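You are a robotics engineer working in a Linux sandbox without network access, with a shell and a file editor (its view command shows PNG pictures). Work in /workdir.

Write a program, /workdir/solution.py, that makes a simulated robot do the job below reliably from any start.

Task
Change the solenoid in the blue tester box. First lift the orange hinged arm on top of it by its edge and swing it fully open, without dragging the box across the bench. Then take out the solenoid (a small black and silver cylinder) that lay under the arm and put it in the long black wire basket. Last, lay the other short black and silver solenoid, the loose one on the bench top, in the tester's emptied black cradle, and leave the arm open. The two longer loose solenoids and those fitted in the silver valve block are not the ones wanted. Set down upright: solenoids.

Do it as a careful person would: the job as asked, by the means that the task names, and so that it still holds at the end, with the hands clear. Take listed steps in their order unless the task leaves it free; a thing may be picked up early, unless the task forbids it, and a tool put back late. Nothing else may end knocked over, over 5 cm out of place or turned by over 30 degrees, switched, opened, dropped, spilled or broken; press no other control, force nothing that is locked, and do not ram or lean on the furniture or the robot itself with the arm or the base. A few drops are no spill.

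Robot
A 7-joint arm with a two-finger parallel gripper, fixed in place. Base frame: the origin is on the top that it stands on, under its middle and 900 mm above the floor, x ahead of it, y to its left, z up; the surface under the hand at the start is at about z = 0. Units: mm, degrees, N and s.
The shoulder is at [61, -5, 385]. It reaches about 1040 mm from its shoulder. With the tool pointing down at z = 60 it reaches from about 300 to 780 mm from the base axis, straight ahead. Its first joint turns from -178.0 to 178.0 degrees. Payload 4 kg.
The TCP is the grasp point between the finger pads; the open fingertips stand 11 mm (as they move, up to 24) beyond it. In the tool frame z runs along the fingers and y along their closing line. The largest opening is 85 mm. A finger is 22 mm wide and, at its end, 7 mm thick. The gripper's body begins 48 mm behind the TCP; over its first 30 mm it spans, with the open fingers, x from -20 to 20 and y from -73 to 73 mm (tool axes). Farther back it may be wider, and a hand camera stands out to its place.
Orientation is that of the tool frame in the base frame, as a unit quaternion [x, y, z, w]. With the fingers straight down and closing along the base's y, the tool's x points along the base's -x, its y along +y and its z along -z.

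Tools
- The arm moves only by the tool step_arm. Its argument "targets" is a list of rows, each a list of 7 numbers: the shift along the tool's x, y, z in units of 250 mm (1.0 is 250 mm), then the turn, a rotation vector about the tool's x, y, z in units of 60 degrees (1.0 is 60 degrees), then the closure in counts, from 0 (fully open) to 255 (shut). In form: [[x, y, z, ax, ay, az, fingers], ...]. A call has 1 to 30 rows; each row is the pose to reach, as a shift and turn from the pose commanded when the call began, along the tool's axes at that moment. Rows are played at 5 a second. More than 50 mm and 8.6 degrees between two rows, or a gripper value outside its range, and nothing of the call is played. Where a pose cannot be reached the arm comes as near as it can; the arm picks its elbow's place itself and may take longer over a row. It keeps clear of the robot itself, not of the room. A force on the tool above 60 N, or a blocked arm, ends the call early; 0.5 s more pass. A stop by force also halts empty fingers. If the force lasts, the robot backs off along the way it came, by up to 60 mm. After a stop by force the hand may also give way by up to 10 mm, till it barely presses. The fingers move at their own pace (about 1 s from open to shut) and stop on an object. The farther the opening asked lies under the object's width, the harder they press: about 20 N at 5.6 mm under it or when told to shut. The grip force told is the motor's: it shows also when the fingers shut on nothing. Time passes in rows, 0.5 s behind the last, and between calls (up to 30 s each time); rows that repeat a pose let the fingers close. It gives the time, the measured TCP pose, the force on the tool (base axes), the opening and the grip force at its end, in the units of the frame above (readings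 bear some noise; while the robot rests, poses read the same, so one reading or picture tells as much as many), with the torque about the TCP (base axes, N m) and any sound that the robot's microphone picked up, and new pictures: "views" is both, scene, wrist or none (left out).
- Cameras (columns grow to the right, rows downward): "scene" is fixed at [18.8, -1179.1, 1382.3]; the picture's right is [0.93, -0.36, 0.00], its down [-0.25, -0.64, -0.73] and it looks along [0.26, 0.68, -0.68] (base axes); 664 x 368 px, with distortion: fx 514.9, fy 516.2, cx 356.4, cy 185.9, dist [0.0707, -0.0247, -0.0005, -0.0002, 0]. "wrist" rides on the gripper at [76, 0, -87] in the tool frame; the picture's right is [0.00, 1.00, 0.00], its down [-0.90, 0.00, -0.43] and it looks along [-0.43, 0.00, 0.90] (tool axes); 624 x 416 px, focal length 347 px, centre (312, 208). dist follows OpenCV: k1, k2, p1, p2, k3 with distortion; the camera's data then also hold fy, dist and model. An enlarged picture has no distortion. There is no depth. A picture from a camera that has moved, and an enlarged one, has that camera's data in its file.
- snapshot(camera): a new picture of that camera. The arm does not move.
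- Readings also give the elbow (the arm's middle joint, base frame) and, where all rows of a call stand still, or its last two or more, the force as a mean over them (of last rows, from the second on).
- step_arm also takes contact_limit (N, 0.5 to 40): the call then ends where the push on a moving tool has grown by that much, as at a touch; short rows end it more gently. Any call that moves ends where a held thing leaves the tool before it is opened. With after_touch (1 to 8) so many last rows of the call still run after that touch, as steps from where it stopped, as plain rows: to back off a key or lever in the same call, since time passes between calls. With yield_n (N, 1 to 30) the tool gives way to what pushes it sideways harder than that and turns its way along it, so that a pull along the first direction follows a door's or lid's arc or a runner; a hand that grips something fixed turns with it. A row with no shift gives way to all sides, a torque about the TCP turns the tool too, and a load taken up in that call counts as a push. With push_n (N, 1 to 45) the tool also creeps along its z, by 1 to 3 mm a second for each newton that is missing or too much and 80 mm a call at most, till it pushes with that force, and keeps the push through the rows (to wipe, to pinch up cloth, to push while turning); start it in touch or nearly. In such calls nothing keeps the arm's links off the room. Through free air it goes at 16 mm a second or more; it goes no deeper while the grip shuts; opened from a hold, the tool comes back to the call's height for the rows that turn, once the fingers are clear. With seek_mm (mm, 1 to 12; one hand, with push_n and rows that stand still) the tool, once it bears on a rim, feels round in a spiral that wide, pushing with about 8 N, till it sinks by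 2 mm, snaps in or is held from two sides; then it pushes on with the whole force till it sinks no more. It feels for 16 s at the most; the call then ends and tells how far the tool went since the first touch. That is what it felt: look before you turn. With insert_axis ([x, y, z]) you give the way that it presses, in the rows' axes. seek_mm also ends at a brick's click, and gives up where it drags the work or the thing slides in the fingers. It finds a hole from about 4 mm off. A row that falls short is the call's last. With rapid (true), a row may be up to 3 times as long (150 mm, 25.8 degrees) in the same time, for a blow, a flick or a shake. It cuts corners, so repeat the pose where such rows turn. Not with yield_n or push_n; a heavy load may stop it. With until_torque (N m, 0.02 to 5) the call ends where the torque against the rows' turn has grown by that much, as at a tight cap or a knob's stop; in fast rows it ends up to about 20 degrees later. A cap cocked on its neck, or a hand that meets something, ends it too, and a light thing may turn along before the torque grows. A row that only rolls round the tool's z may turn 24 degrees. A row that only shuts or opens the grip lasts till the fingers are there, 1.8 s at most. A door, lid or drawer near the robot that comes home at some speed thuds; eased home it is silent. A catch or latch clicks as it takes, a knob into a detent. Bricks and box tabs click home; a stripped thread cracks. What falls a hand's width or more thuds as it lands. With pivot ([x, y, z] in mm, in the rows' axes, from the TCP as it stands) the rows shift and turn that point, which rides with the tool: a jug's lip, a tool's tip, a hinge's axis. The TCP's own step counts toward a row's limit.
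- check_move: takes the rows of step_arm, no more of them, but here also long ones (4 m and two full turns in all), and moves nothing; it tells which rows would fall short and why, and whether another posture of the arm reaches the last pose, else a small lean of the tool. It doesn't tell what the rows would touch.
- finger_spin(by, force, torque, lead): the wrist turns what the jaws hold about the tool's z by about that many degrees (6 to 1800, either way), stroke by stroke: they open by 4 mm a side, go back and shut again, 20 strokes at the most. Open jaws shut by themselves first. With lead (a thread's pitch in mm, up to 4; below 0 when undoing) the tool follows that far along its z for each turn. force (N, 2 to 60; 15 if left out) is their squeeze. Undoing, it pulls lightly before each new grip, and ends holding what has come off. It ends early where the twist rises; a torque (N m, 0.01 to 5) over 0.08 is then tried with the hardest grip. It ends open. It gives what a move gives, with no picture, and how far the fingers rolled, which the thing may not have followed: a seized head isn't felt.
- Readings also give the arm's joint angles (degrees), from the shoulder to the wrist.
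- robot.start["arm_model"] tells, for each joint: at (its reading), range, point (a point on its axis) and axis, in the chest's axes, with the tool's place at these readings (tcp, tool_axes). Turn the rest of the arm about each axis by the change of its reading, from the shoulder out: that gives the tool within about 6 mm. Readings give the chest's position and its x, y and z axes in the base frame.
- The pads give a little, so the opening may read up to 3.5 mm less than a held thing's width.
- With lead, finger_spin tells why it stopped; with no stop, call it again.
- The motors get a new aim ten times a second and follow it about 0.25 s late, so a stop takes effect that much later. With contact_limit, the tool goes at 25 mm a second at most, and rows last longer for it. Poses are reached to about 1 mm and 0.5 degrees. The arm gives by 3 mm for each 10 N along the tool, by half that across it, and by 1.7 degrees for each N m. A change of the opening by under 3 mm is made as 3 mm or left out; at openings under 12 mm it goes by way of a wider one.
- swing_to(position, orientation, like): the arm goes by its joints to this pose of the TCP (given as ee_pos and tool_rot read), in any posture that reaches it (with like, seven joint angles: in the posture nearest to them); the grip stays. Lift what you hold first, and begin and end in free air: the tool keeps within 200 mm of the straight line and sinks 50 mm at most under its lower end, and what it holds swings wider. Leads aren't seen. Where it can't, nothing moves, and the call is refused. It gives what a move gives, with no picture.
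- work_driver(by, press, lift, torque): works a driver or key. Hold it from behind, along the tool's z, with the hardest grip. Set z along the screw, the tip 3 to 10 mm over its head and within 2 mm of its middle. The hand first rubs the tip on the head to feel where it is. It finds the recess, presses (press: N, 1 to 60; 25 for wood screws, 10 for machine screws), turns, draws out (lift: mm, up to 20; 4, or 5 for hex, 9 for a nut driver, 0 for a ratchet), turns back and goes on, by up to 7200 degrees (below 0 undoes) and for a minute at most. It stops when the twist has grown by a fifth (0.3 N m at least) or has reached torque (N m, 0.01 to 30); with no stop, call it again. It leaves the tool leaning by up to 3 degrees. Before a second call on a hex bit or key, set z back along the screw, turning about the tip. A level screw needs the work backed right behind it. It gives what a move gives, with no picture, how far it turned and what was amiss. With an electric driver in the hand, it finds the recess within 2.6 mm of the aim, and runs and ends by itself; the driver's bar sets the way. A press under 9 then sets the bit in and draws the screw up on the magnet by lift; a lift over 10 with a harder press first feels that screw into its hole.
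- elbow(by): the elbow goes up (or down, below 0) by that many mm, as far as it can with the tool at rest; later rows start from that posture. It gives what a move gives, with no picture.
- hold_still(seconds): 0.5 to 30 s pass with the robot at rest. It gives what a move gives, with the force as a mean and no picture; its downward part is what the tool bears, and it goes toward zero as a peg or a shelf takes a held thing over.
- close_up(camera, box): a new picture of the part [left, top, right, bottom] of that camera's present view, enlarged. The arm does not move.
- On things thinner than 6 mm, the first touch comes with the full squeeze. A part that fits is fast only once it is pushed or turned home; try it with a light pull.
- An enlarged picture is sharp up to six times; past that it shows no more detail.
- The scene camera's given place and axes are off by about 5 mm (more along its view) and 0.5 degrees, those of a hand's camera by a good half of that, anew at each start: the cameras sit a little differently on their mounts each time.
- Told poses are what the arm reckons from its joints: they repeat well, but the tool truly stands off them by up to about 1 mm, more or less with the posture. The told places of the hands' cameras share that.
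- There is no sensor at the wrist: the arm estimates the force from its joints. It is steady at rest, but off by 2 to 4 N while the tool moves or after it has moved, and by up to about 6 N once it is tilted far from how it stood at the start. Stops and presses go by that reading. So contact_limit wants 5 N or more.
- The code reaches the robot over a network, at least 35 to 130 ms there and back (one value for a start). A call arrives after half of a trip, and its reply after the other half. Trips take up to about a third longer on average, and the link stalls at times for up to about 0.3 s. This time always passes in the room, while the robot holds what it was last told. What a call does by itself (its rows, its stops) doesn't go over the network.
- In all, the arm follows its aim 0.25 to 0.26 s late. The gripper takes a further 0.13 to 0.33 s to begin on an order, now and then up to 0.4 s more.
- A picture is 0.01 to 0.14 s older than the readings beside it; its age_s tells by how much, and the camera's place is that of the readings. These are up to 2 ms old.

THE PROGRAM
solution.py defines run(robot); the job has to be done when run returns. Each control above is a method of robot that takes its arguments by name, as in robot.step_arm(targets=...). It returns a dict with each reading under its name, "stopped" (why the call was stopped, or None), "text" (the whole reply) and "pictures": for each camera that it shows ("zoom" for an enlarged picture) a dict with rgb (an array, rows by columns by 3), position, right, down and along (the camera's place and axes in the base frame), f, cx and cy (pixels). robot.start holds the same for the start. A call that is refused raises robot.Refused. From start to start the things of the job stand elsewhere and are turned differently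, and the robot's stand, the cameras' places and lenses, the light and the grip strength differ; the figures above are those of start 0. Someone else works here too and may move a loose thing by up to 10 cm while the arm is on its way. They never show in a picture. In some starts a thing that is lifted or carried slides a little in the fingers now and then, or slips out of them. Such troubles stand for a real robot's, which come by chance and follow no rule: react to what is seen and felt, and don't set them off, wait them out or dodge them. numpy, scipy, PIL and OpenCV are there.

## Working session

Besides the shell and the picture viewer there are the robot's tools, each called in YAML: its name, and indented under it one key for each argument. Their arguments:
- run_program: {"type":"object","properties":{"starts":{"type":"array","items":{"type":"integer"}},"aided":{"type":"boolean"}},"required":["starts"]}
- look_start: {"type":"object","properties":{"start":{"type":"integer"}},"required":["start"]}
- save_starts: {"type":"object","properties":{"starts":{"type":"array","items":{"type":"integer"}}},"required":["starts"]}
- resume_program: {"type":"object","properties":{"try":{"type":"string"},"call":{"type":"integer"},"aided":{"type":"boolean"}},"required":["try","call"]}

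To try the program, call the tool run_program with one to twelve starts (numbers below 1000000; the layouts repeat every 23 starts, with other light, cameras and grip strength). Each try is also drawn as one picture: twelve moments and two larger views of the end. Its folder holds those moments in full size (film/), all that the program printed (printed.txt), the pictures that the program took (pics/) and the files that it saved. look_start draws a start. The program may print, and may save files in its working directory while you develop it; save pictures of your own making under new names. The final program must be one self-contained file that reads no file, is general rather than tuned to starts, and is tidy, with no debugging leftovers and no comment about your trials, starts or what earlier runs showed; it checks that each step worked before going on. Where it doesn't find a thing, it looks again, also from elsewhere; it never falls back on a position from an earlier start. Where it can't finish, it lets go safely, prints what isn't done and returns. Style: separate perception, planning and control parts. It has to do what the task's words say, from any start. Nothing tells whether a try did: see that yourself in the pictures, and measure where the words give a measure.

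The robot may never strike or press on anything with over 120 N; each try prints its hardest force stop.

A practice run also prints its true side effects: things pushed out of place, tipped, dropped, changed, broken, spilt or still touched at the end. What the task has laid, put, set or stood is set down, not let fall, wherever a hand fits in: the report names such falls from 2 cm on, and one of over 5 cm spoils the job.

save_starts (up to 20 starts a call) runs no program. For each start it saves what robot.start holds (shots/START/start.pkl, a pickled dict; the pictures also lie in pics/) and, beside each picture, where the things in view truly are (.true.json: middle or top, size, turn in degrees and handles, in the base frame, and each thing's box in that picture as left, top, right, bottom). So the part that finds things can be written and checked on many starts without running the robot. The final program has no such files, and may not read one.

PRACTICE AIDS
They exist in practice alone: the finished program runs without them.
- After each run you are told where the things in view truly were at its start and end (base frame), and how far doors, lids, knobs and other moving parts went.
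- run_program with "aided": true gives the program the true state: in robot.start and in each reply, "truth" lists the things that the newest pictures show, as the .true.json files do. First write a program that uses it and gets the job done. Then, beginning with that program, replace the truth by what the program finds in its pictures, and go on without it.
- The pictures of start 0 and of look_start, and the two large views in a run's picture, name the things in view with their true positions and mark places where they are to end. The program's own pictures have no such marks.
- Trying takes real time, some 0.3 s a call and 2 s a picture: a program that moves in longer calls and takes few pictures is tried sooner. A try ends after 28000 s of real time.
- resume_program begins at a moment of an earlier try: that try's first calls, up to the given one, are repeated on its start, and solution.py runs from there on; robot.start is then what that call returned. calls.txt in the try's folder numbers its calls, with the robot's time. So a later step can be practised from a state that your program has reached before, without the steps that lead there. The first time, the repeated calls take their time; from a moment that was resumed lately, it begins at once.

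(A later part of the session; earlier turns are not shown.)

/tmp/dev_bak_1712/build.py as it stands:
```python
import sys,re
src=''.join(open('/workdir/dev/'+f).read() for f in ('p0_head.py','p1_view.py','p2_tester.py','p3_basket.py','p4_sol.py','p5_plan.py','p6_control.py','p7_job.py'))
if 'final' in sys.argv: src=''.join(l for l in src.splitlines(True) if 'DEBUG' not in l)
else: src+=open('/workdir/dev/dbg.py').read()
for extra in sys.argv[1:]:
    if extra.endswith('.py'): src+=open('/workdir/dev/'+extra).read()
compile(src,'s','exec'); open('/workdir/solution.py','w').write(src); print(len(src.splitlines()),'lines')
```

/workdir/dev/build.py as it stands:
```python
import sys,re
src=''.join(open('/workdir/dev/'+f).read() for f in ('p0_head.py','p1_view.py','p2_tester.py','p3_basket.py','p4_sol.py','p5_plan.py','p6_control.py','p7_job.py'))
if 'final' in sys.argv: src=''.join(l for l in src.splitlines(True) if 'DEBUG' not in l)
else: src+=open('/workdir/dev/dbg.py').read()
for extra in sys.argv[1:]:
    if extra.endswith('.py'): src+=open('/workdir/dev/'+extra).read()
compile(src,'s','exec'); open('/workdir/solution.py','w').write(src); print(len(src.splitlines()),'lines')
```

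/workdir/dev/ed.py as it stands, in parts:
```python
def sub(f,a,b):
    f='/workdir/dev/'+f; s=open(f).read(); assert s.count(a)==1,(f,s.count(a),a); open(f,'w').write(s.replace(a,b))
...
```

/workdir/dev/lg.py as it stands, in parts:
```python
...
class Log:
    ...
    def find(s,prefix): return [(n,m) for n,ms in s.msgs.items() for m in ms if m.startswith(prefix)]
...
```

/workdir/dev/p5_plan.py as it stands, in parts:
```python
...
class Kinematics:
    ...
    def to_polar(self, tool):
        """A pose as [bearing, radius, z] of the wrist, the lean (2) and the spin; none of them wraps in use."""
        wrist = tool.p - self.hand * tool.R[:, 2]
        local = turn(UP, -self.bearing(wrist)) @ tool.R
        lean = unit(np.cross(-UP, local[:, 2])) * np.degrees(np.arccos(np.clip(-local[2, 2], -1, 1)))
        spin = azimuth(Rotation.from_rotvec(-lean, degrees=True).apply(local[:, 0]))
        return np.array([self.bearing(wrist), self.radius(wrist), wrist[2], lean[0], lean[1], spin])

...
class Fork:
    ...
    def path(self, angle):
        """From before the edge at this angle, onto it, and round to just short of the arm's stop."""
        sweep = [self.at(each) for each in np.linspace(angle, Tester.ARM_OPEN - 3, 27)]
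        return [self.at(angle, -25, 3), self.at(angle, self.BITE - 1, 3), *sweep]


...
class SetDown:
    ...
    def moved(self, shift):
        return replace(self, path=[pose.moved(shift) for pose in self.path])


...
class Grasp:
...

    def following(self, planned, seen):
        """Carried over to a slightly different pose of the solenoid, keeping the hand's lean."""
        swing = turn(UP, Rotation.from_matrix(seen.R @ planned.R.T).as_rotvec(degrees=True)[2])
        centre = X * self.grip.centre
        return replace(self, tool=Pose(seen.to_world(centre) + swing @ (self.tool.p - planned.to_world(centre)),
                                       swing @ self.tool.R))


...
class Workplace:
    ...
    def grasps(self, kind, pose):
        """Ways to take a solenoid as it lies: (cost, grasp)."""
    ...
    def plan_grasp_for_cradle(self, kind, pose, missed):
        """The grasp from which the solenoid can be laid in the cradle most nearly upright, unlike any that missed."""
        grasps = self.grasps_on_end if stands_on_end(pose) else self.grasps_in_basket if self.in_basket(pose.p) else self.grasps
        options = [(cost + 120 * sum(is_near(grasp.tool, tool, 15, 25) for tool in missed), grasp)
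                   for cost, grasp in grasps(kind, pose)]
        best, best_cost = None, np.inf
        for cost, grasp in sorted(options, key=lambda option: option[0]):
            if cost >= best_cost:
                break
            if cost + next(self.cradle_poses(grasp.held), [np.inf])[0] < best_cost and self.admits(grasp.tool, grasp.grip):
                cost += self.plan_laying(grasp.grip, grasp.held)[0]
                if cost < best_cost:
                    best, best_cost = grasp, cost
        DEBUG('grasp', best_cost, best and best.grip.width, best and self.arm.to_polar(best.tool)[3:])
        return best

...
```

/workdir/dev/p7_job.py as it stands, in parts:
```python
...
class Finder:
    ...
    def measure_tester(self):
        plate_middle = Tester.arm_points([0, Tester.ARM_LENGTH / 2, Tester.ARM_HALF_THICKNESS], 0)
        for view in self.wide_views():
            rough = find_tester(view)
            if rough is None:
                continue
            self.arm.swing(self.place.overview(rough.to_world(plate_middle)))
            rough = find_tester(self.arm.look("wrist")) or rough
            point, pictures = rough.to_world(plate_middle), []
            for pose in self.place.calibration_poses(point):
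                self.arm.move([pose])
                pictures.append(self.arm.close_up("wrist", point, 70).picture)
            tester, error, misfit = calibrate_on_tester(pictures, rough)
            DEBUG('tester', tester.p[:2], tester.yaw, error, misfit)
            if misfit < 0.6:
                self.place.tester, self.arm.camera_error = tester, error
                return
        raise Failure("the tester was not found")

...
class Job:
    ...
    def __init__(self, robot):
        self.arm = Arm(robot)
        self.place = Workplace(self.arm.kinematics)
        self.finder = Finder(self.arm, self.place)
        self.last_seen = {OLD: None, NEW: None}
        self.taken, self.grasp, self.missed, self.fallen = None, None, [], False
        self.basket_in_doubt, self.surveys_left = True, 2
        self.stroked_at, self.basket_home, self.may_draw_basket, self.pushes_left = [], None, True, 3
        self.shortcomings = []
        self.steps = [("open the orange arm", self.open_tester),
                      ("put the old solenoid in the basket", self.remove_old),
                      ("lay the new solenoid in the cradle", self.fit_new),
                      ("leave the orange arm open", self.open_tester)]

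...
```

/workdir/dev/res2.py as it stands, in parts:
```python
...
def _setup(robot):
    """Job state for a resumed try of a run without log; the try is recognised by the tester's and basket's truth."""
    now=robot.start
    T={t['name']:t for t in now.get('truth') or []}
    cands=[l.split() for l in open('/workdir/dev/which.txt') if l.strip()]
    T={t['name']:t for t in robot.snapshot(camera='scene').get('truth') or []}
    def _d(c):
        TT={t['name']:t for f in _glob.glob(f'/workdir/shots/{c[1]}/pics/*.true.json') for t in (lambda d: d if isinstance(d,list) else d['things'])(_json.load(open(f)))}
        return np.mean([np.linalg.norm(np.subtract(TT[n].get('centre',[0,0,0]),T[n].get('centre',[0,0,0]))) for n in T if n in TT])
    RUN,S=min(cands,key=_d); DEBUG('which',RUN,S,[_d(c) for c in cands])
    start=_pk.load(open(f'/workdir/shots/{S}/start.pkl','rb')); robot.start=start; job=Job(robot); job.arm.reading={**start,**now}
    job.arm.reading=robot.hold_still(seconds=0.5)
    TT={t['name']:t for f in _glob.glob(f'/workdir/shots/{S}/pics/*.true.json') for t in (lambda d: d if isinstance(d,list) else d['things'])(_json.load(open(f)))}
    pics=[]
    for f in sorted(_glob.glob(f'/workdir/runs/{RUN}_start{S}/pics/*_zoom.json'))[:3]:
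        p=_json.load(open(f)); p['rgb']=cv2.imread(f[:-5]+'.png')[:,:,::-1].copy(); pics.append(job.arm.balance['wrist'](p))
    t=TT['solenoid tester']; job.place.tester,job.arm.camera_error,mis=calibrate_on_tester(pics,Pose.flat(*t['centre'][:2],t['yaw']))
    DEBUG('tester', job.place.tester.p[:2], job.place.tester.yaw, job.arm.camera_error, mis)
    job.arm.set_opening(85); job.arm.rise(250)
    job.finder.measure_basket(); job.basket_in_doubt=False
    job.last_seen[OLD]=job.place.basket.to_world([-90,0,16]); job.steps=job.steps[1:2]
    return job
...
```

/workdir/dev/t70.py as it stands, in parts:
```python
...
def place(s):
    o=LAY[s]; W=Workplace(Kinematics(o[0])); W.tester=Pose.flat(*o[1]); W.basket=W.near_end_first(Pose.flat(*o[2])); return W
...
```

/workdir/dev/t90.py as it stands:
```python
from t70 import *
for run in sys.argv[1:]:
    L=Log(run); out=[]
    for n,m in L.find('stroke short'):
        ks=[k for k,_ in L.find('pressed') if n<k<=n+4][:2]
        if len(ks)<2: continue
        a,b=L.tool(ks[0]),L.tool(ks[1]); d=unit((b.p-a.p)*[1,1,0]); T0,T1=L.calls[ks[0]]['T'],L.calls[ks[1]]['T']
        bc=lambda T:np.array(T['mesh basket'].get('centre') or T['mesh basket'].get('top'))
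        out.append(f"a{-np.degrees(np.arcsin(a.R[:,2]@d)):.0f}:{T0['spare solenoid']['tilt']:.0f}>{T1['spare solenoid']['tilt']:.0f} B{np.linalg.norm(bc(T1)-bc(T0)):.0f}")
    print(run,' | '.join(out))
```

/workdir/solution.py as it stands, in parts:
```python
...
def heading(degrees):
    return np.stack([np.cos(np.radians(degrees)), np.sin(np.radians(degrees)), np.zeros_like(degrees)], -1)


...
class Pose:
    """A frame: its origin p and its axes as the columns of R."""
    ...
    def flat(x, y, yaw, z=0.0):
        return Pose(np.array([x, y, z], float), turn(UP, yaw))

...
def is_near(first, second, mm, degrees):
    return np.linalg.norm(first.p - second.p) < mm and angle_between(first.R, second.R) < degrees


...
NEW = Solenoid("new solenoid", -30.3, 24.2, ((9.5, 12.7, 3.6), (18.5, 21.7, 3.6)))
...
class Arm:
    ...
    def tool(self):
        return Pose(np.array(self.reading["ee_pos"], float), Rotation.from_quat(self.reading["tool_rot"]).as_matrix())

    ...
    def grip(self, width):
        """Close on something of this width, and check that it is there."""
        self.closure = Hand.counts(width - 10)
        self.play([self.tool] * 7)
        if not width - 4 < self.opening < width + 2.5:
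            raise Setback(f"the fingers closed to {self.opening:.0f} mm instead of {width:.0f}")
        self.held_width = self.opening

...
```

run_program:
  starts: [176,178,183,184]
  aided: true

```text
start 176: the program ran to its end; ended at 417 s after 218 calls; force stops 0; side effects: lockup solenoid tipped; lockup solenoid on the floor; lockup solenoid was dropped, not set down; picture: runs/054_start176/film.png
truly, at the start (base frame, mm): probe arm middle [526.0, 74.0, 115.0], turned to 0.1 degrees (shut -9.0, open 106.0); spare solenoid middle [515.0, 51.0, 94.0], turned -45.0 degrees; mesh basket top [875.0, -100.0, 5.0], turned 120.0 degrees; lock-up solenoid middle [148.0, -318.0, 16.0], turned 2.0 degrees; tester cradle top [509.0, 57.0, 79.0], turned -45.0 degrees; solenoid tester middle [509.0, 57.0, 60.0], turned -45.0 degrees; test key middle [509.0, -57.0, 35.0], slid to -0.0 (shut 0.0, open 2.0); tester on key middle [480.0, -29.0, 35.0], slid to -0.0 (shut 0.0, open 2.0); steel parts dish middle [438.0, -170.0, 21.0], turned -45.0 degrees; servo cover middle [339.0, -85.0, 6.0], turned -45.0 degrees; solenoid tester cord middle [628.0, 229.0, 38.0]
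truly, at the end (base frame, mm): probe arm middle [564.0, 112.0, 152.0], turned to 106.0 degrees (shut -9.0, open 106.0); spare solenoid middle [843.0, -43.0, 19.0], turned -55.0 degrees; tester cradle top [509.0, 57.0, 79.0], turned -45.0 degrees; solenoid tester middle [509.0, 57.0, 60.0], turned -45.0 degrees; solenoid tester plug middle [688.0, 292.0, 200.0], turned -45.0 degrees; solenoid tester cord middle [628.0, 229.0, 38.0]; ultrasonic bath plug middle [490.0, 490.0, 270.0], turned -45.0 degrees; bath lid middle [276.0, 361.0, 205.0], turned -45.0 degrees; ultrasonic bath cord middle [447.0, 474.0, 68.0]; ultrasonic bath middle [276.0, 361.0, 93.0], turned -45.0 degrees
truly, parts that move: probe arm turns from -9 (shut) to 106 (open) degrees: 0.1 at the start, 0.1 to 106 on the way, 106 at the end; test key slides from 0 (shut) to 2 (open) mm: -0 at the start, -0 to -0 on the way, -0 at the end; tester on key slides from 0 (shut) to 2 (open) mm: -0 at the start, -0 to -0 on the way, -0 at the end; pump hub bush slides from 0 (shut) to 15 (open) mm: 0 at the start, 0 to 0 on the way, 0 at the end; sun gear bush slides from 0 (shut) to 15 (open) mm: 0 at the start, 0 to 0 on the way, 0 at the end; press lever turns from 0 (shut) to 126 (open) degrees: -0 at the start, -0 to -0 on the way, -0 at the end; bath start key slides from 0 (shut) to 2 (open) mm: -0 at the start, -0 to -0 on the way, -0 at the end; bath heat key slides from 0 (shut) to 2 (open) mm: -0 at the start, -0 to -0 on the way, -0 at the end
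Trying again: the solenoid slipped out of the fingers.
Stopped, because the new solenoid was not found.
Not done: lay the new solenoid in the cradle; leave the orange arm open.

start 178: the program ran to its end; ended at 225 s after 103 calls; force stops 0; side effects: none; picture: runs/054_start178/film.png
truly, at the start (base frame, mm): probe arm middle [526.0, 74.0, 115.0], turned to 0.1 degrees (shut -9.0, open 106.0); spare solenoid middle [515.0, 51.0, 94.0], turned -45.0 degrees; mesh basket top [969.0, -99.0, 5.0], turned -46.0 degrees; lock-up solenoid middle [327.0, -241.0, 16.0], turned -25.0 degrees; tester cradle top [509.0, 57.0, 79.0], turned -45.0 degrees; solenoid tester middle [509.0, 57.0, 60.0], turned -45.0 degrees; bath lid middle [276.0, 361.0, 205.0], turned -45.0 degrees; solenoid tester plug middle [688.0, 292.0, 200.0], turned -45.0 degrees; tester on key middle [480.0, -29.0, 35.0], slid to -0.0 (shut 0.0, open 2.0); ultrasonic bath plug middle [490.0, 490.0, 270.0], turned -45.0 degrees; test key middle [509.0, -57.0, 35.0], slid to -0.0 (shut 0.0, open 2.0); bath heat key middle [280.0, 224.0, 45.0], slid to -0.0 (shut 0.0, open 2.0)
truly, at the end (base frame, mm): probe arm middle [564.0, 112.0, 152.0], turned to 106.0 degrees (shut -9.0, open 106.0); spare solenoid middle [936.0, -33.0, 19.0], turned -52.0 degrees; mesh basket top [969.0, -99.0, 5.0], turned -46.0 degrees; lock-up solenoid middle [510.0, 58.0, 94.0], turned 136.0 degrees; tester cradle top [509.0, 57.0, 79.0], turned -45.0 degrees; solenoid tester middle [509.0, 57.0, 60.0], turned -45.0 degrees; tester on key middle [480.0, -29.0, 35.0], slid to -0.0 (shut 0.0, open 2.0); test key middle [509.0, -57.0, 35.0], slid to -0.0 (shut 0.0, open 2.0); solenoid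 tester plug middle [688.0, 292.0, 200.0], turned -45.0 degrees; solenoid tester cord middle [629.0, 228.0, 38.0]; servo cover middle [339.0, -85.0, 6.0], turned -45.0 degrees; steel parts dish middle [438.0, -170.0, 21.0], turned -45.0 degrees; bath heat key middle [280.0, 224.0, 45.0], slid to -0.0 (shut 0.0, open 2.0); funnel middle [240.0, 14.0, 63.0], turned -45.0 degrees; bath lid middle [276.0, 361.0, 205.0], turned -45.0 degrees; bath start key middle [252.0, 252.0, 45.0], slid to -0.0 (shut 0.0, open 2.0)
truly, parts that move: probe arm turns from -9 (shut) to 106 (open) degrees: 0.1 at the start, 0.1 to 106 on the way, 106 at the end; tester on key slides from 0 (shut) to 2 (open) mm: -0 at the start, -0 to -0 on the way, -0 at the end; test key slides from 0 (shut) to 2 (open) mm: -0 at the start, -0 to -0 on the way, -0 at the end; bath heat key slides from 0 (shut) to 2 (open) mm: -0 at the start, -0 to -0 on the way, -0 at the end; bath start key slides from 0 (shut) to 2 (open) mm: -0 at the start, -0 to -0 on the way, -0 at the end
Trying again: the solenoid slipped out of the fingers.
Done: the old solenoid is in the basket, the new one in the cradle, and the orange arm is open.

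start 183: the program ran to its end; ended at 648 s after 274 calls; force stops 0; side effects: none; picture: runs/054_start183/film.png
truly, at the start (base frame, mm): probe arm middle [370.0, 474.0, 115.0], turned to 0.1 degrees (shut -9.0, open 106.0); spare solenoid middle [378.0, 450.0, 94.0], turned 0.0 degrees; mesh basket top [779.0, 474.0, 5.0], turned -171.0 degrees; lock-up solenoid middle [367.0, 100.0, 16.0], turned -127.0 degrees; tester cradle top [370.0, 450.0, 79.0], turned 0.0 degrees; solenoid tester middle [370.0, 450.0, 60.0], turned 0.0 degrees; bath lid middle [-10.0, 500.0, 205.0], turned 0.0 degrees; ultrasonic bath plug middle [50.0, 743.0, 270.0], turned 0.0 degrees; ultrasonic bath middle [-10.0, 500.0, 93.0], turned 0.0 degrees; solenoid tester plug middle [330.0, 743.0, 200.0], turned 0.0 degrees; funnel middle [210.0, 230.0, 63.0], turned 0.0 degrees
truly, at the end (base frame, mm): probe arm middle [370.0, 528.0, 152.0], turned to 106.0 degrees (shut -9.0, open 106.0); spare solenoid middle [706.0, 472.0, 19.0], turned 1.0 degrees; mesh basket top [779.0, 474.0, 5.0], turned -171.0 degrees; lock-up solenoid middle [368.0, 451.0, 95.0], turned 178.0 degrees; tester cradle top [370.0, 450.0, 79.0], turned 0.0 degrees; solenoid tester middle [370.0, 450.0, 60.0], turned 0.0 degrees; tester on key middle [410.0, 369.0, 35.0], slid to -0.0 (shut 0.0, open 2.0); test key middle [450.0, 369.0, 35.0], slid to -0.0 (shut 0.0, open 2.0); solenoid tester plug middle [330.0, 743.0, 200.0], turned 0.0 degrees; solenoid tester cord middle [333.0, 656.0, 38.0]; servo cover middle [350.0, 230.0, 6.0], turned 0.0 degrees; steel parts dish middle [481.0, 241.0, 21.0], turned -1.0 degrees; bath heat key middle [90.0, 406.0, 45.0], slid to -0.0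 (shut 0.0, open 2.0); funnel middle [210.0, 230.0, 63.0], turned 0.0 degrees; bath lid middle [-10.0, 500.0, 205.0], turned 0.0 degrees; ultrasonic bath plug middle [50.0, 743.0, 270.0], turned 0.0 degrees
truly, parts that move: probe arm turns from -9 (shut) to 106 (open) degrees: 0.1 at the start, 0.1 to 106 on the way, 106 at the end; tester on key slides from 0 (shut) to 2 (open) mm: -0 at the start, -0 to -0 on the way, -0 at the end; test key slides from 0 (shut) to 2 (open) mm: -0 at the start, -0 to -0 on the way, -0 at the end; pliers handle turns from 0 (shut) to 24 (open) degrees: -0 at the start, -0 to -0 on the way, -0 at the end; bath heat key slides from 0 (shut) to 2 (open) mm: -0 at the start, -0 to -0 on the way, -0 at the end
Trying again: the new solenoid is no longer where it was.
Trying again: the fingers met something beside the new solenoid.
Trying again: the fingers met something beside the new solenoid.
Trying again: the fingers met something beside the new solenoid.
Trying again: the fingers met something beside the new solenoid.
Trying again: the fingers met something beside the new solenoid.
Trying again: the fingers met something beside the new solenoid.
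Trying again: the fingers met something beside the new solenoid.
Trying again: the fingers met something beside the new solenoid.
Trying again: the fingers met something beside the new solenoid.
Trying again: the fingers met something beside the new solenoid.
Trying again: the fingers met something beside the new solenoid.
Trying again: the fingers met something beside the new solenoid.
Trying again: the fingers met something beside the new solenoid.
Done: the old solenoid is in the basket, the new one in the cradle, and the orange arm is open.

start 184: the program ran to its end; ended at 465 s after 223 calls; force stops 0; side effects: none; picture: runs/054_start184/film.png
truly, at the start (base frame, mm): probe arm middle [456.0, 215.0, 115.0], turned to 0.1 degrees (shut -9.0, open 106.0); spare solenoid middle [444.0, 192.0, 94.0], turned -45.0 degrees; lock-up solenoid middle [335.0, -179.0, 16.0], turned -96.0 degrees; tester cradle top [438.0, 198.0, 79.0], turned -45.0 degrees; solenoid tester middle [438.0, 198.0, 60.0], turned -45.0 degrees; bath lid middle [205.0, 502.0, 205.0], turned -45.0 degrees; ultrasonic bath plug middle [419.0, 632.0, 270.0], turned -45.0 degrees; solenoid tester plug middle [617.0, 434.0, 200.0], turned -45.0 degrees; ultrasonic bath middle [205.0, 502.0, 93.0], turned -45.0 degrees; funnel middle [170.0, 156.0, 63.0], turned -45.0 degrees; ultrasonic bath cord middle [376.0, 615.0, 68.0]; solenoid tester cord middle [558.0, 370.0, 38.0]
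truly, at the end (base frame, mm): probe arm middle [494.0, 253.0, 152.0], turned to 106.0 degrees (shut -9.0, open 106.0); spare solenoid middle [762.0, -44.0, 19.0], turned 174.0 degrees; lock-up solenoid middle [438.0, 197.0, 95.0], turned 135.0 degrees; tester cradle top [438.0, 198.0, 79.0], turned -45.0 degrees; solenoid tester middle [438.0, 198.0, 60.0], turned -45.0 degrees; tester on key middle [410.0, 113.0, 35.0], slid to -0.0 (shut 0.0, open 2.0); test key middle [438.0, 84.0, 35.0], slid to -0.0 (shut 0.0, open 2.0); solenoid tester plug middle [617.0, 434.0, 200.0], turned -45.0 degrees; solenoid tester cord middle [558.0, 370.0, 38.0]; servo cover middle [269.0, 57.0, 6.0], turned -45.0 degrees; steel parts dish middle [368.0, -28.0, 21.0], turned -45.0 degrees; bath heat key middle [209.0, 365.0, 45.0], slid to -0.0 (shut 0.0, open 2.0); funnel middle [170.0, 156.0, 63.0], turned -45.0 degrees; bath lid middle [205.0, 502.0, 205.0], turned -45.0 degrees; ultrasonic bath plug middle [419.0, 632.0, 270.0], turned -45.0 degrees
truly, parts that move: probe arm turns from -9 (shut) to 106 (open) degrees: 0.1 at the start, 0.1 to 106 on the way, 106 at the end; tester on key slides from 0 (shut) to 2 (open) mm: -0 at the start, -0 to -0 on the way, -0 at the end; test key slides from 0 (shut) to 2 (open) mm: -0 at the start, -0 to -0 on the way, -0 at the end; pliers handle turns from 0 (shut) to 24 (open) degrees: -0 at the start, -0 to -0 on the way, -0 at the end; bath heat key slides from 0 (shut) to 2 (open) mm: -0 at the start, -0 to -0 on the way, -0 at the end
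Trying again: the solenoid slipped out of the fingers.
Trying again: the solenoid slipped out of the fingers.
Trying again: the solenoid slipped out of the fingers.
Trying again: the solenoid slipped out of the fingers.
The old solenoid fell into the basket; it now lies upright there.
Trying again: the solenoid slipped out of the fingers.
Done: the old solenoid is in the basket, the new one in the cradle, and the orange arm is open.
```

```bash
cd /workdir/dev; python build.py final; cmp /workdir/solution.py bak/final_053.py; R=$(cd /workdir/runs; ls -d 054*); N=26 python t87.py $R | grep -v "pressed\|stroke short" | cut -c1-90; python t90.py $R
```

```text
2331 lines
== 054_start176
   SETBACK the solenoid slipped out of the fingers
== 054_start178
   SETBACK the solenoid slipped out of the fingers
   grasp 13.9 54.5 [8.3 5.6 -53.3]
   grip 54.0 23.5
== 054_start183
   SETBACK the new solenoid is no longer where it was
   grasp 3.62 54.5 [4.7 2.0 122.3]
   stop stopped in row 11: the force on the tool changed by as much  [413
   SETBACK the fingers met something beside the new solenoid
   grasp 8.02 54.5 [4.4 2.4 -57.3]
   stop stopped in row 8: the force on the tool changed by as much a [408
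   SETBACK the fingers met something beside the new solenoid
   grasp 19.8 54.5 [-19.4 -4.8 102.1]
   stop stopped in row 9: the force on the tool changed by as much a [403
   SETBACK the fingers met something beside the new solenoid
   grasp 44.5 54.5 [-18.2 -9.9 -77.8]
   stop stopped in row 9: the force on the tool changed by as much a [402
   SETBACK the fingers met something beside the new solenoid
   grasp 89.3 54.5 [21.3 21.2 -43.6]
   SETBACK the fingers met something beside the new solenoid
   grasp 47.9 54.5 [10.5 -5.4 128.2]
   stop stopped in row 10: the force on the tool changed by as much  [405
   SETBACK the fingers met something beside the new solenoid
   grasp 92.5 54.5 [21.3 21.1 136.5]
   stop stopped in row 7: the force on the tool changed by as much a [414
   SETBACK the fingers met something beside the new solenoid
   grasp 110.3 36.9 [0.3 -0.5 -61.6]
   stop stopped in row 10: the force on the tool changed by as much  [411
   SETBACK the fingers met something beside the new solenoid
   grasp 110.4 36.9 [0.4 -0.7 118.1]
   stop stopped in row 10: the force on the tool changed by as much  [411
== 054_start184
   SETBACK the solenoid slipped out of the fingers
 fit [-357.  140.   99.] yaw -41 p-11 r176 s18
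 fit [-482.  214.   87.] yaw 102 p-1 r109 s43
   grasp 209.9 51.3 [13.9 32.1 156.8]
   grip 50.7 31.0
   stop stopped in row 5: the held thing left the tool; the commande [354
   SETBACK the solenoid slipped out of the fingers
 fit [-468.  253.   95.] yaw -133 p12 r175 s18
 fit [-449.  125.   87.] yaw -74 p0 r-85 s50
   grasp 149.4 51.3 [8.9 33.8 164.1]
   grip 51.1 29.1
T [-449.   52.   42.] yaw 128 tilt 99
   stop stopped in row 19: the held thing left the tool; the command [352
   SETBACK the solenoid slipped out of the fingers
T [-441.   45.   26.] yaw -133 tilt 90
 fit [-438.  120.   12.] yaw 133 p3 r84 s17
 fit [-437.   44.   29.] yaw 50 p-90 r-69 s49
   grasp 517.7 10.4 [-19.1 -5.8 106.8]
   grip 10.4 33.4
 fit [-401.  185.   92.] yaw 141 p1 r-17 s47
   grasp 18.8 51.3 [2.6 -4.4 -163.0]
   grip 51.1 27.6
 fit [-387.  177.   92.] yaw 143 p-1 r0 s53
   grip 51.1 30.6
T [-36. -30.  19.] yaw -180 tilt 0
   stop stopped in row 4: the held thing left the tool; the commande [762
054_start176 
054_start178 
054_start183 
054_start184 
```

```bash
cd /workdir/dev; grep -n -B8 -A6 "left the tool" /workdir/runs/054_start176/debug.txt | cut -c1-150; python - <<'EOF'
from t70 import *
L=Log('054_start176'); n=L.find('stop')[0][0]
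for k in range(n-3,n+2):
    c=L.calls[k]; print(k,c['name'],c['o'].get('time_s'),c['o'].get('ee_pos'),len(c['kw'].get('targets',[])),c['T']['lock-up solenoid']['centre'])
print([ (k,c['kw'].get('camera')) for k,c in L.calls.items() if k>n and c['name']=='snapshot'][:6])
L=Log('054_start183'); print([(k,c['kw'].get('camera')) for k,c in L.calls.items() if c['name']=='close_up' and k>70][:14])
EOF
grep "truth lock\|^grasp\|^stop\|^grip" /workdir/runs/054_start183/debug.txt | sed 's/stopped in row.*as much//' | cut -c1-110 | tail -52
```

```text
57-kinds 34.1 50.0
58-grasp 14.0 54.5 [2.2 9.8 -11.4]
59-  #63 t=None close_up wrist
60-confirm [151.0 -318.6 11.2] 2.30 0.46 1.71 50.7
61-  joint [151.0 -318.6 11.2] 2.45 0.78 -0.23 50.0
62-grip 53.9 35.2
63-   truth lock- [147.0 -318.0 63.0] 2.00 tilt 0 [47.0 78.0]
64-   truth lock- [-10.0 -343.0 -516.0] 3.00 tilt 41 [-547.0 -484.0]
65:stop stopped in row 5: the held thing left the tool; the commande [148.8 -322.3 137.1] [-0.1 0.5 0.8]
66-SETBACK the solenoid slipped out of the fingers
67-   truth lock- [-287.0 -91.0 -873.0] 78.0 tilt 90 [-900.0 -846.0]
68-  #72 t=None close_up wrist
69-fit wrist new 35 [126.9 -353.0 15.4] 58.6 5.30 121.8 8.70
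70-  #73 t=None snapshot scene
71-  #74 t=None close_up scene
65 step_arm 139.8 [147.5, -321.7, 25.1] 13 [148.0, -318.0, 16.0]
66 step_arm 142.6 [147.7, -322.0, 25.3] 8 [147.0, -318.0, 15.0]
67 step_arm 144.5 [148.1, -321.7, 74.5] 7 [147.0, -318.0, 63.0]
68 step_arm 145.9 [148.8, -322.3, 137.1] 21 [-10.0, -343.0, -516.0]
69 step_arm 147.8 [148.3, -322.3, 250.1] 7 [-287.0, -91.0, -873.0]
[(73, 'scene'), (80, 'wrist'), (86, 'scene'), (94, 'wrist'), (97, 'scene'), (108, 'wrist')]
[(72, 'wrist'), (74, 'scene'), (75, 'scene'), (77, 'wrist'), (83, 'wrist'), (90, 'wrist'), (96, 'wrist'), (103, 'wrist'), (110, 'wrist'), (118, 'wrist'), (125, 'wrist'), (132, 'wrist'), (137, 'wrist'), (148, 'wrist')]
   truth lock- [367.0 100.0 16.0] -127.0 tilt 0 [0.0 31.0]
grip 9.90 34.1
grasp 8.51 54.5 [7.4 6.7 131.8]
   truth lock- [413.0 155.0 16.0] -127.0 tilt 0 [0.0 31.0]
grasp 3.62 54.5 [4.7 2.0 122.3]
   truth lock- [408.0 149.0 16.0] -128.0 tilt 0 [0.0 31.0]
stop   [413.9 155.3 35.7] [0.2 -0.2 2.4]
grasp 8.02 54.5 [4.4 2.4 -57.3]
stop  a [408.6 147.7 52.4] [-1.5 -0.4 2.5]
grasp 19.8 54.5 [-19.4 -4.8 102.1]
stop  a [403.0 151.6 46.5] [-1.1 -0.3 2.8]
grasp 44.5 54.5 [-18.2 -9.9 -77.8]
stop  a [402.4 151.1 49.8] [0.7 1.0 0.1]
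grasp 89.3 54.5 [21.3 21.2 -43.6]
   truth lock- [407.0 147.0 15.0] -128.0 tilt 0 [0.0 31.0]
grasp 47.9 54.5 [10.5 -5.4 128.2]
stop   [405.8 143.9 44.3] [0.3 0.2 0.8]
grasp 92.5 54.5 [21.3 21.1 136.5]
stop  a [414.0 142.4 53.5] [1.2 0.5 0.5]
grasp 110.3 36.9 [0.3 -0.5 -61.6]
stop   [411.9 153.4 56.5] [-0.1 -2.0 1.4]
grasp 110.4 36.9 [0.4 -0.7 118.1]
stop   [411.8 154.4 56.1] [-1.0 0.1 4.4]
grasp 140.0 54.5 [-19.4 -5.1 101.9]
stop  a [402.8 150.7 53.2] [0.6 -0.7 -0.3]
grasp 149.9 36.9 [-24.8 -3.4 96.1]
stop  a [401.0 161.9 54.7] [0.2 -1.7 -1.8]
grasp 155.3 36.9 [18.6 16.7 -45.7]
stop   [421.5 145.3 50.7] [-0.6 -2.2 0.4]
grasp 157.1 54.5 [2.1 6.3 -59.7]
stop  a [409.4 146.2 56.3] [0.4 -0.4 -0.7]
grasp 158.2 24.0 [4.7 1.9 31.3]
   truth lock- [406.0 148.0 16.0] -127.0 tilt 0 [0.0 31.0]
grip 24.4 30.9
   truth lock- [406.0 147.0 66.0] -127.0 tilt 0 [50.0 82.0]
   truth lock- [389.0 291.0 234.0] -157.0 tilt 1 [218.0 250.0]
   truth lock- [368.0 451.0 191.0] -180.0 tilt 2 [175.0 207.0]
   truth lock- [366.0 450.0 151.0] 180.0 tilt 5 [134.0 168.0]
   truth lock- [367.0 449.0 153.0] 180.0 tilt 5 [135.0 170.0]
   truth lock- [366.0 451.0 123.0] -180.0 tilt 5 [106.0 140.0]
   truth lock- [367.0 450.0 101.0] -180.0 tilt 5 [84.0 118.0]
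   truth lock- [368.0 451.0 95.0] 178.0 tilt 0 [79.0 110.0]
```

```bash
cd /workdir/dev; export OMP_NUM_THREADS=1 OPENBLAS_NUM_THREADS=1; python - <<'EOF'
import sys; sys.path.insert(0,'/workdir/dev')
from ed import *
sub('p5_plan.py','''        options = [(cost + 120 * sum(is_near(grasp.tool, tool, 15, 25) for tool in missed), grasp)
                   for cost, grasp in grasps(kind, pose)]
''','''        options = [(cost + sum(map(grasp.likeness, missed)), grasp) for cost, grasp in grasps(kind, pose)]
''')
sub('p5_plan.py','''    def following(self, planned, seen):
''','''    def likeness(self, missed):
        """A cost for repeating a tool pose that has missed, or for closing along the same line in the same place."""
        same_line = np.linalg.norm(self.tool.p - missed.p) < 40 and abs(self.tool.R[:, 1] @ missed.R[:, 1]) > 0.8
        return 120 * is_near(self.tool, missed, 15, 25) + 60 * same_line

    def following(self, planned, seen):
''')
sub('p7_job.py','("leave the orange arm open", self.open_tester)','("check that the orange arm is still open", self.open_tester)')
EOF
cat > t93.py <<'EOF'
from t70 import *
W=place(22); pose=Pose.flat(407,147,-127,12).moved(3*heading(-127)); missed=[]
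for _ in range(7):
    t=time.time(); g=W.plan_grasp_for_cradle(NEW,pose,missed); print(g.grip.width,g.grip.across,W.arm.to_polar(g.tool)[3:].round(),round(time.time()-t,1)); missed.append(g.tool)
EOF
python t93.py; python build.py final; awk 'length>128{print FILENAME": "FNR": "length}' /workdir/solution.py; cat p1_view.py p2_tester.py p3_basket.py p4_sol.py | grep -v DEBUG | grep -n "#\|\"\"\"" | cut -c1-150 | head -90
```

```text
54.5 False [  4.   3. 124.] 0.6
54.5 False [  4.   3. -56.] 0.7
24.0 True [ 4.  3. 32.] 0.9
54.5 False [-18. -10. 104.] 1.2
24.0 True [   4.    3. -148.] 1.6
54.5 False [-17. -15. -76.] 3.0
24.0 True [-10.   2. -14.] 1.9
2335 lines
1:# ======================================================================================
2:# Perception
3:# ======================================================================================
5:FIT_ERRORS = (ArithmeticError, LookupError, ValueError, cv2.error)  # from a picture that shows nothing to fit to
9:    """Takes out a camera's colour cast, judged from a wide picture that shows mostly the grey bench and wall."""
19:        glare = (picture["rgb"].min(2, keepdims=True) / 255) ** 8  # which stays white
25:    """A picture with its camera. `error` corrects the told camera pose (shift, rotation vector)."""
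51:        """Where the ray through a pixel meets the level plane at height z."""
60:        """1 where the picture shows the room, 0 where the robot's own hand may be in the way."""
68:        """Log brightness, so that differences are contrasts; NaN where the hand is in the way."""
73:    """Interpolated image values at pixel positions of any shape."""
92:    """Model points (n, 3) carried to each of the level poses (m, [x, y, yaw]): (m, n, 3)."""
100:    """Pattern search for the highest score; `score` takes a batch of parameter rows."""
115:    """Cross-entropy search for the highest score, for many coupled parameters; `score` takes a batch of rows."""
129:    """The best-scoring parameter rows, no two of them within `spacing` in every parameter."""
137:# ---- the tester -----------------------------------------------------------------------
157:    """Rough pose of the tester, as a shut orange plate on a blue box; None if it is not seen."""
183:    """The side and free edges of the orange arm that form its outline in a view: (start, end) pairs."""
196:    """Pixels on the outline of the shut arm, sought within `reach` mm of where it is expected."""
223:    """The tester's exact pose and the hand camera's mounting error, from views of the shut arm.
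225:    Returns (pose, error, mean misfit in mm)."""
251:    """The arm's opening angle that best explains the orange in a view, and how well (0 to 1)."""
267:    whole = filled(np.argwhere(patches)[:, ::-1])  # glare and the contact strips leave holes in the orange
275:    """The tester's pose from the outline of the cradle's black base on the blue top; None if that is not near.
277:    The given pose, which is more exact, stands unless the tester has been shifted."""
304:# ---- the basket -----------------------------------------------------------------------
307:    """The twelve frame wires: points along each (12, count, 3) and its two faces' normals (12, 2, 3)."""
321:    """For each level pose, which of the wires lie on the basket's outline: (m, 12)."""
328:    """Near 1 where the picture is filled with fine pattern, 0 where it is plain, NaN behind the hand."""
337:    """Rough poses of dark, finely patterned boxes of the basket's size in an area; best and nearest first."""
364:    """Shift along the pose's y, and strength, of the best fit of the four frame wires that run along its x."""
376:    """The basket's exact pose from its frame wires, seen from above; None if they are not there."""
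389:    """The basket's pose, corrected from a close view of the frame round the hand; None if the frame is not there."""
399:# ---- the solenoids --------------------------------------------------------------------
403:    """Edge points of the round parts as seen from +z: rows of [point, direction, weight]."""
426:    """Edge points of the block, bars and tabs: rows of [point, direction, weight, one face's normal, the other's]."""
439:    """Which of its own points (in its own frame) the solenoid hides from the eye."""
465:    """Scores poses of a solenoid in one view: by the direction of the picture's edges wherever the solenoid
466:    should show one, and by its black can, bright nozzle and coppery contacts."""
493:        """How much an edge of each direction stands out from the clutter round it (stacked), and the copper's tint."""
503:        """How black the can is times how bright the nozzle is (0 to 1), less any colour or criss-cross that they show."""
511:        """Without the connector, the score is the same at any roll, and copper counts anywhere round the can's front."""
547:    """A fit of a solenoid to one or more views."""
563:        """For keeping: the views' edge maps are large."""
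567:        """The best fit near this one. With a floor, the solenoid should rest on or just above that."""
579:        """The best fit of the round parts alone: place, heading and pitch."""
591:        """The best fit at any roll about this one's axis. With a floor, it is moved onto that along the line of sight."""
603:        """Fitted afresh with these further views, which fix its height and show more of its roll."""
611:        """Moved onto the floor along the last line of sight, where it lies that close to it."""
617:        """The pose of a held solenoid. One view tells its distance poorly, so it is taken to have slid mostly downwards."""
628:    """Origins and axes for rows of [x, y, z, yaw, pitch, roll] given in a frame."""
633:    """The best few sightings that differ from each other."""
642:    """Rough, level poses of the likeliest solenoids with their origins at any of these places."""
660:    """The likeliest sighting, at no particular roll, of a solenoid that stands on its back at one of these places."""
670:    """The best sighting of a solenoid that rests at one of these places, which are at the height of a lying one's axis."""
683:    """Whether a black patch, large enough for part of a can, lies at any of these places."""
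690:    """Places in an area of the bench where a lone, partly black thing of about a can's size lies, likeliest first."""
707:    """Places in an area where something small has come or gone between two views of the fixed camera, nearest first."""
```

```bash
cd /workdir/dev; cp /workdir/solution.py bak/final_055.py; grep -c DEBUG /workdir/solution.py
```

```text
0
```

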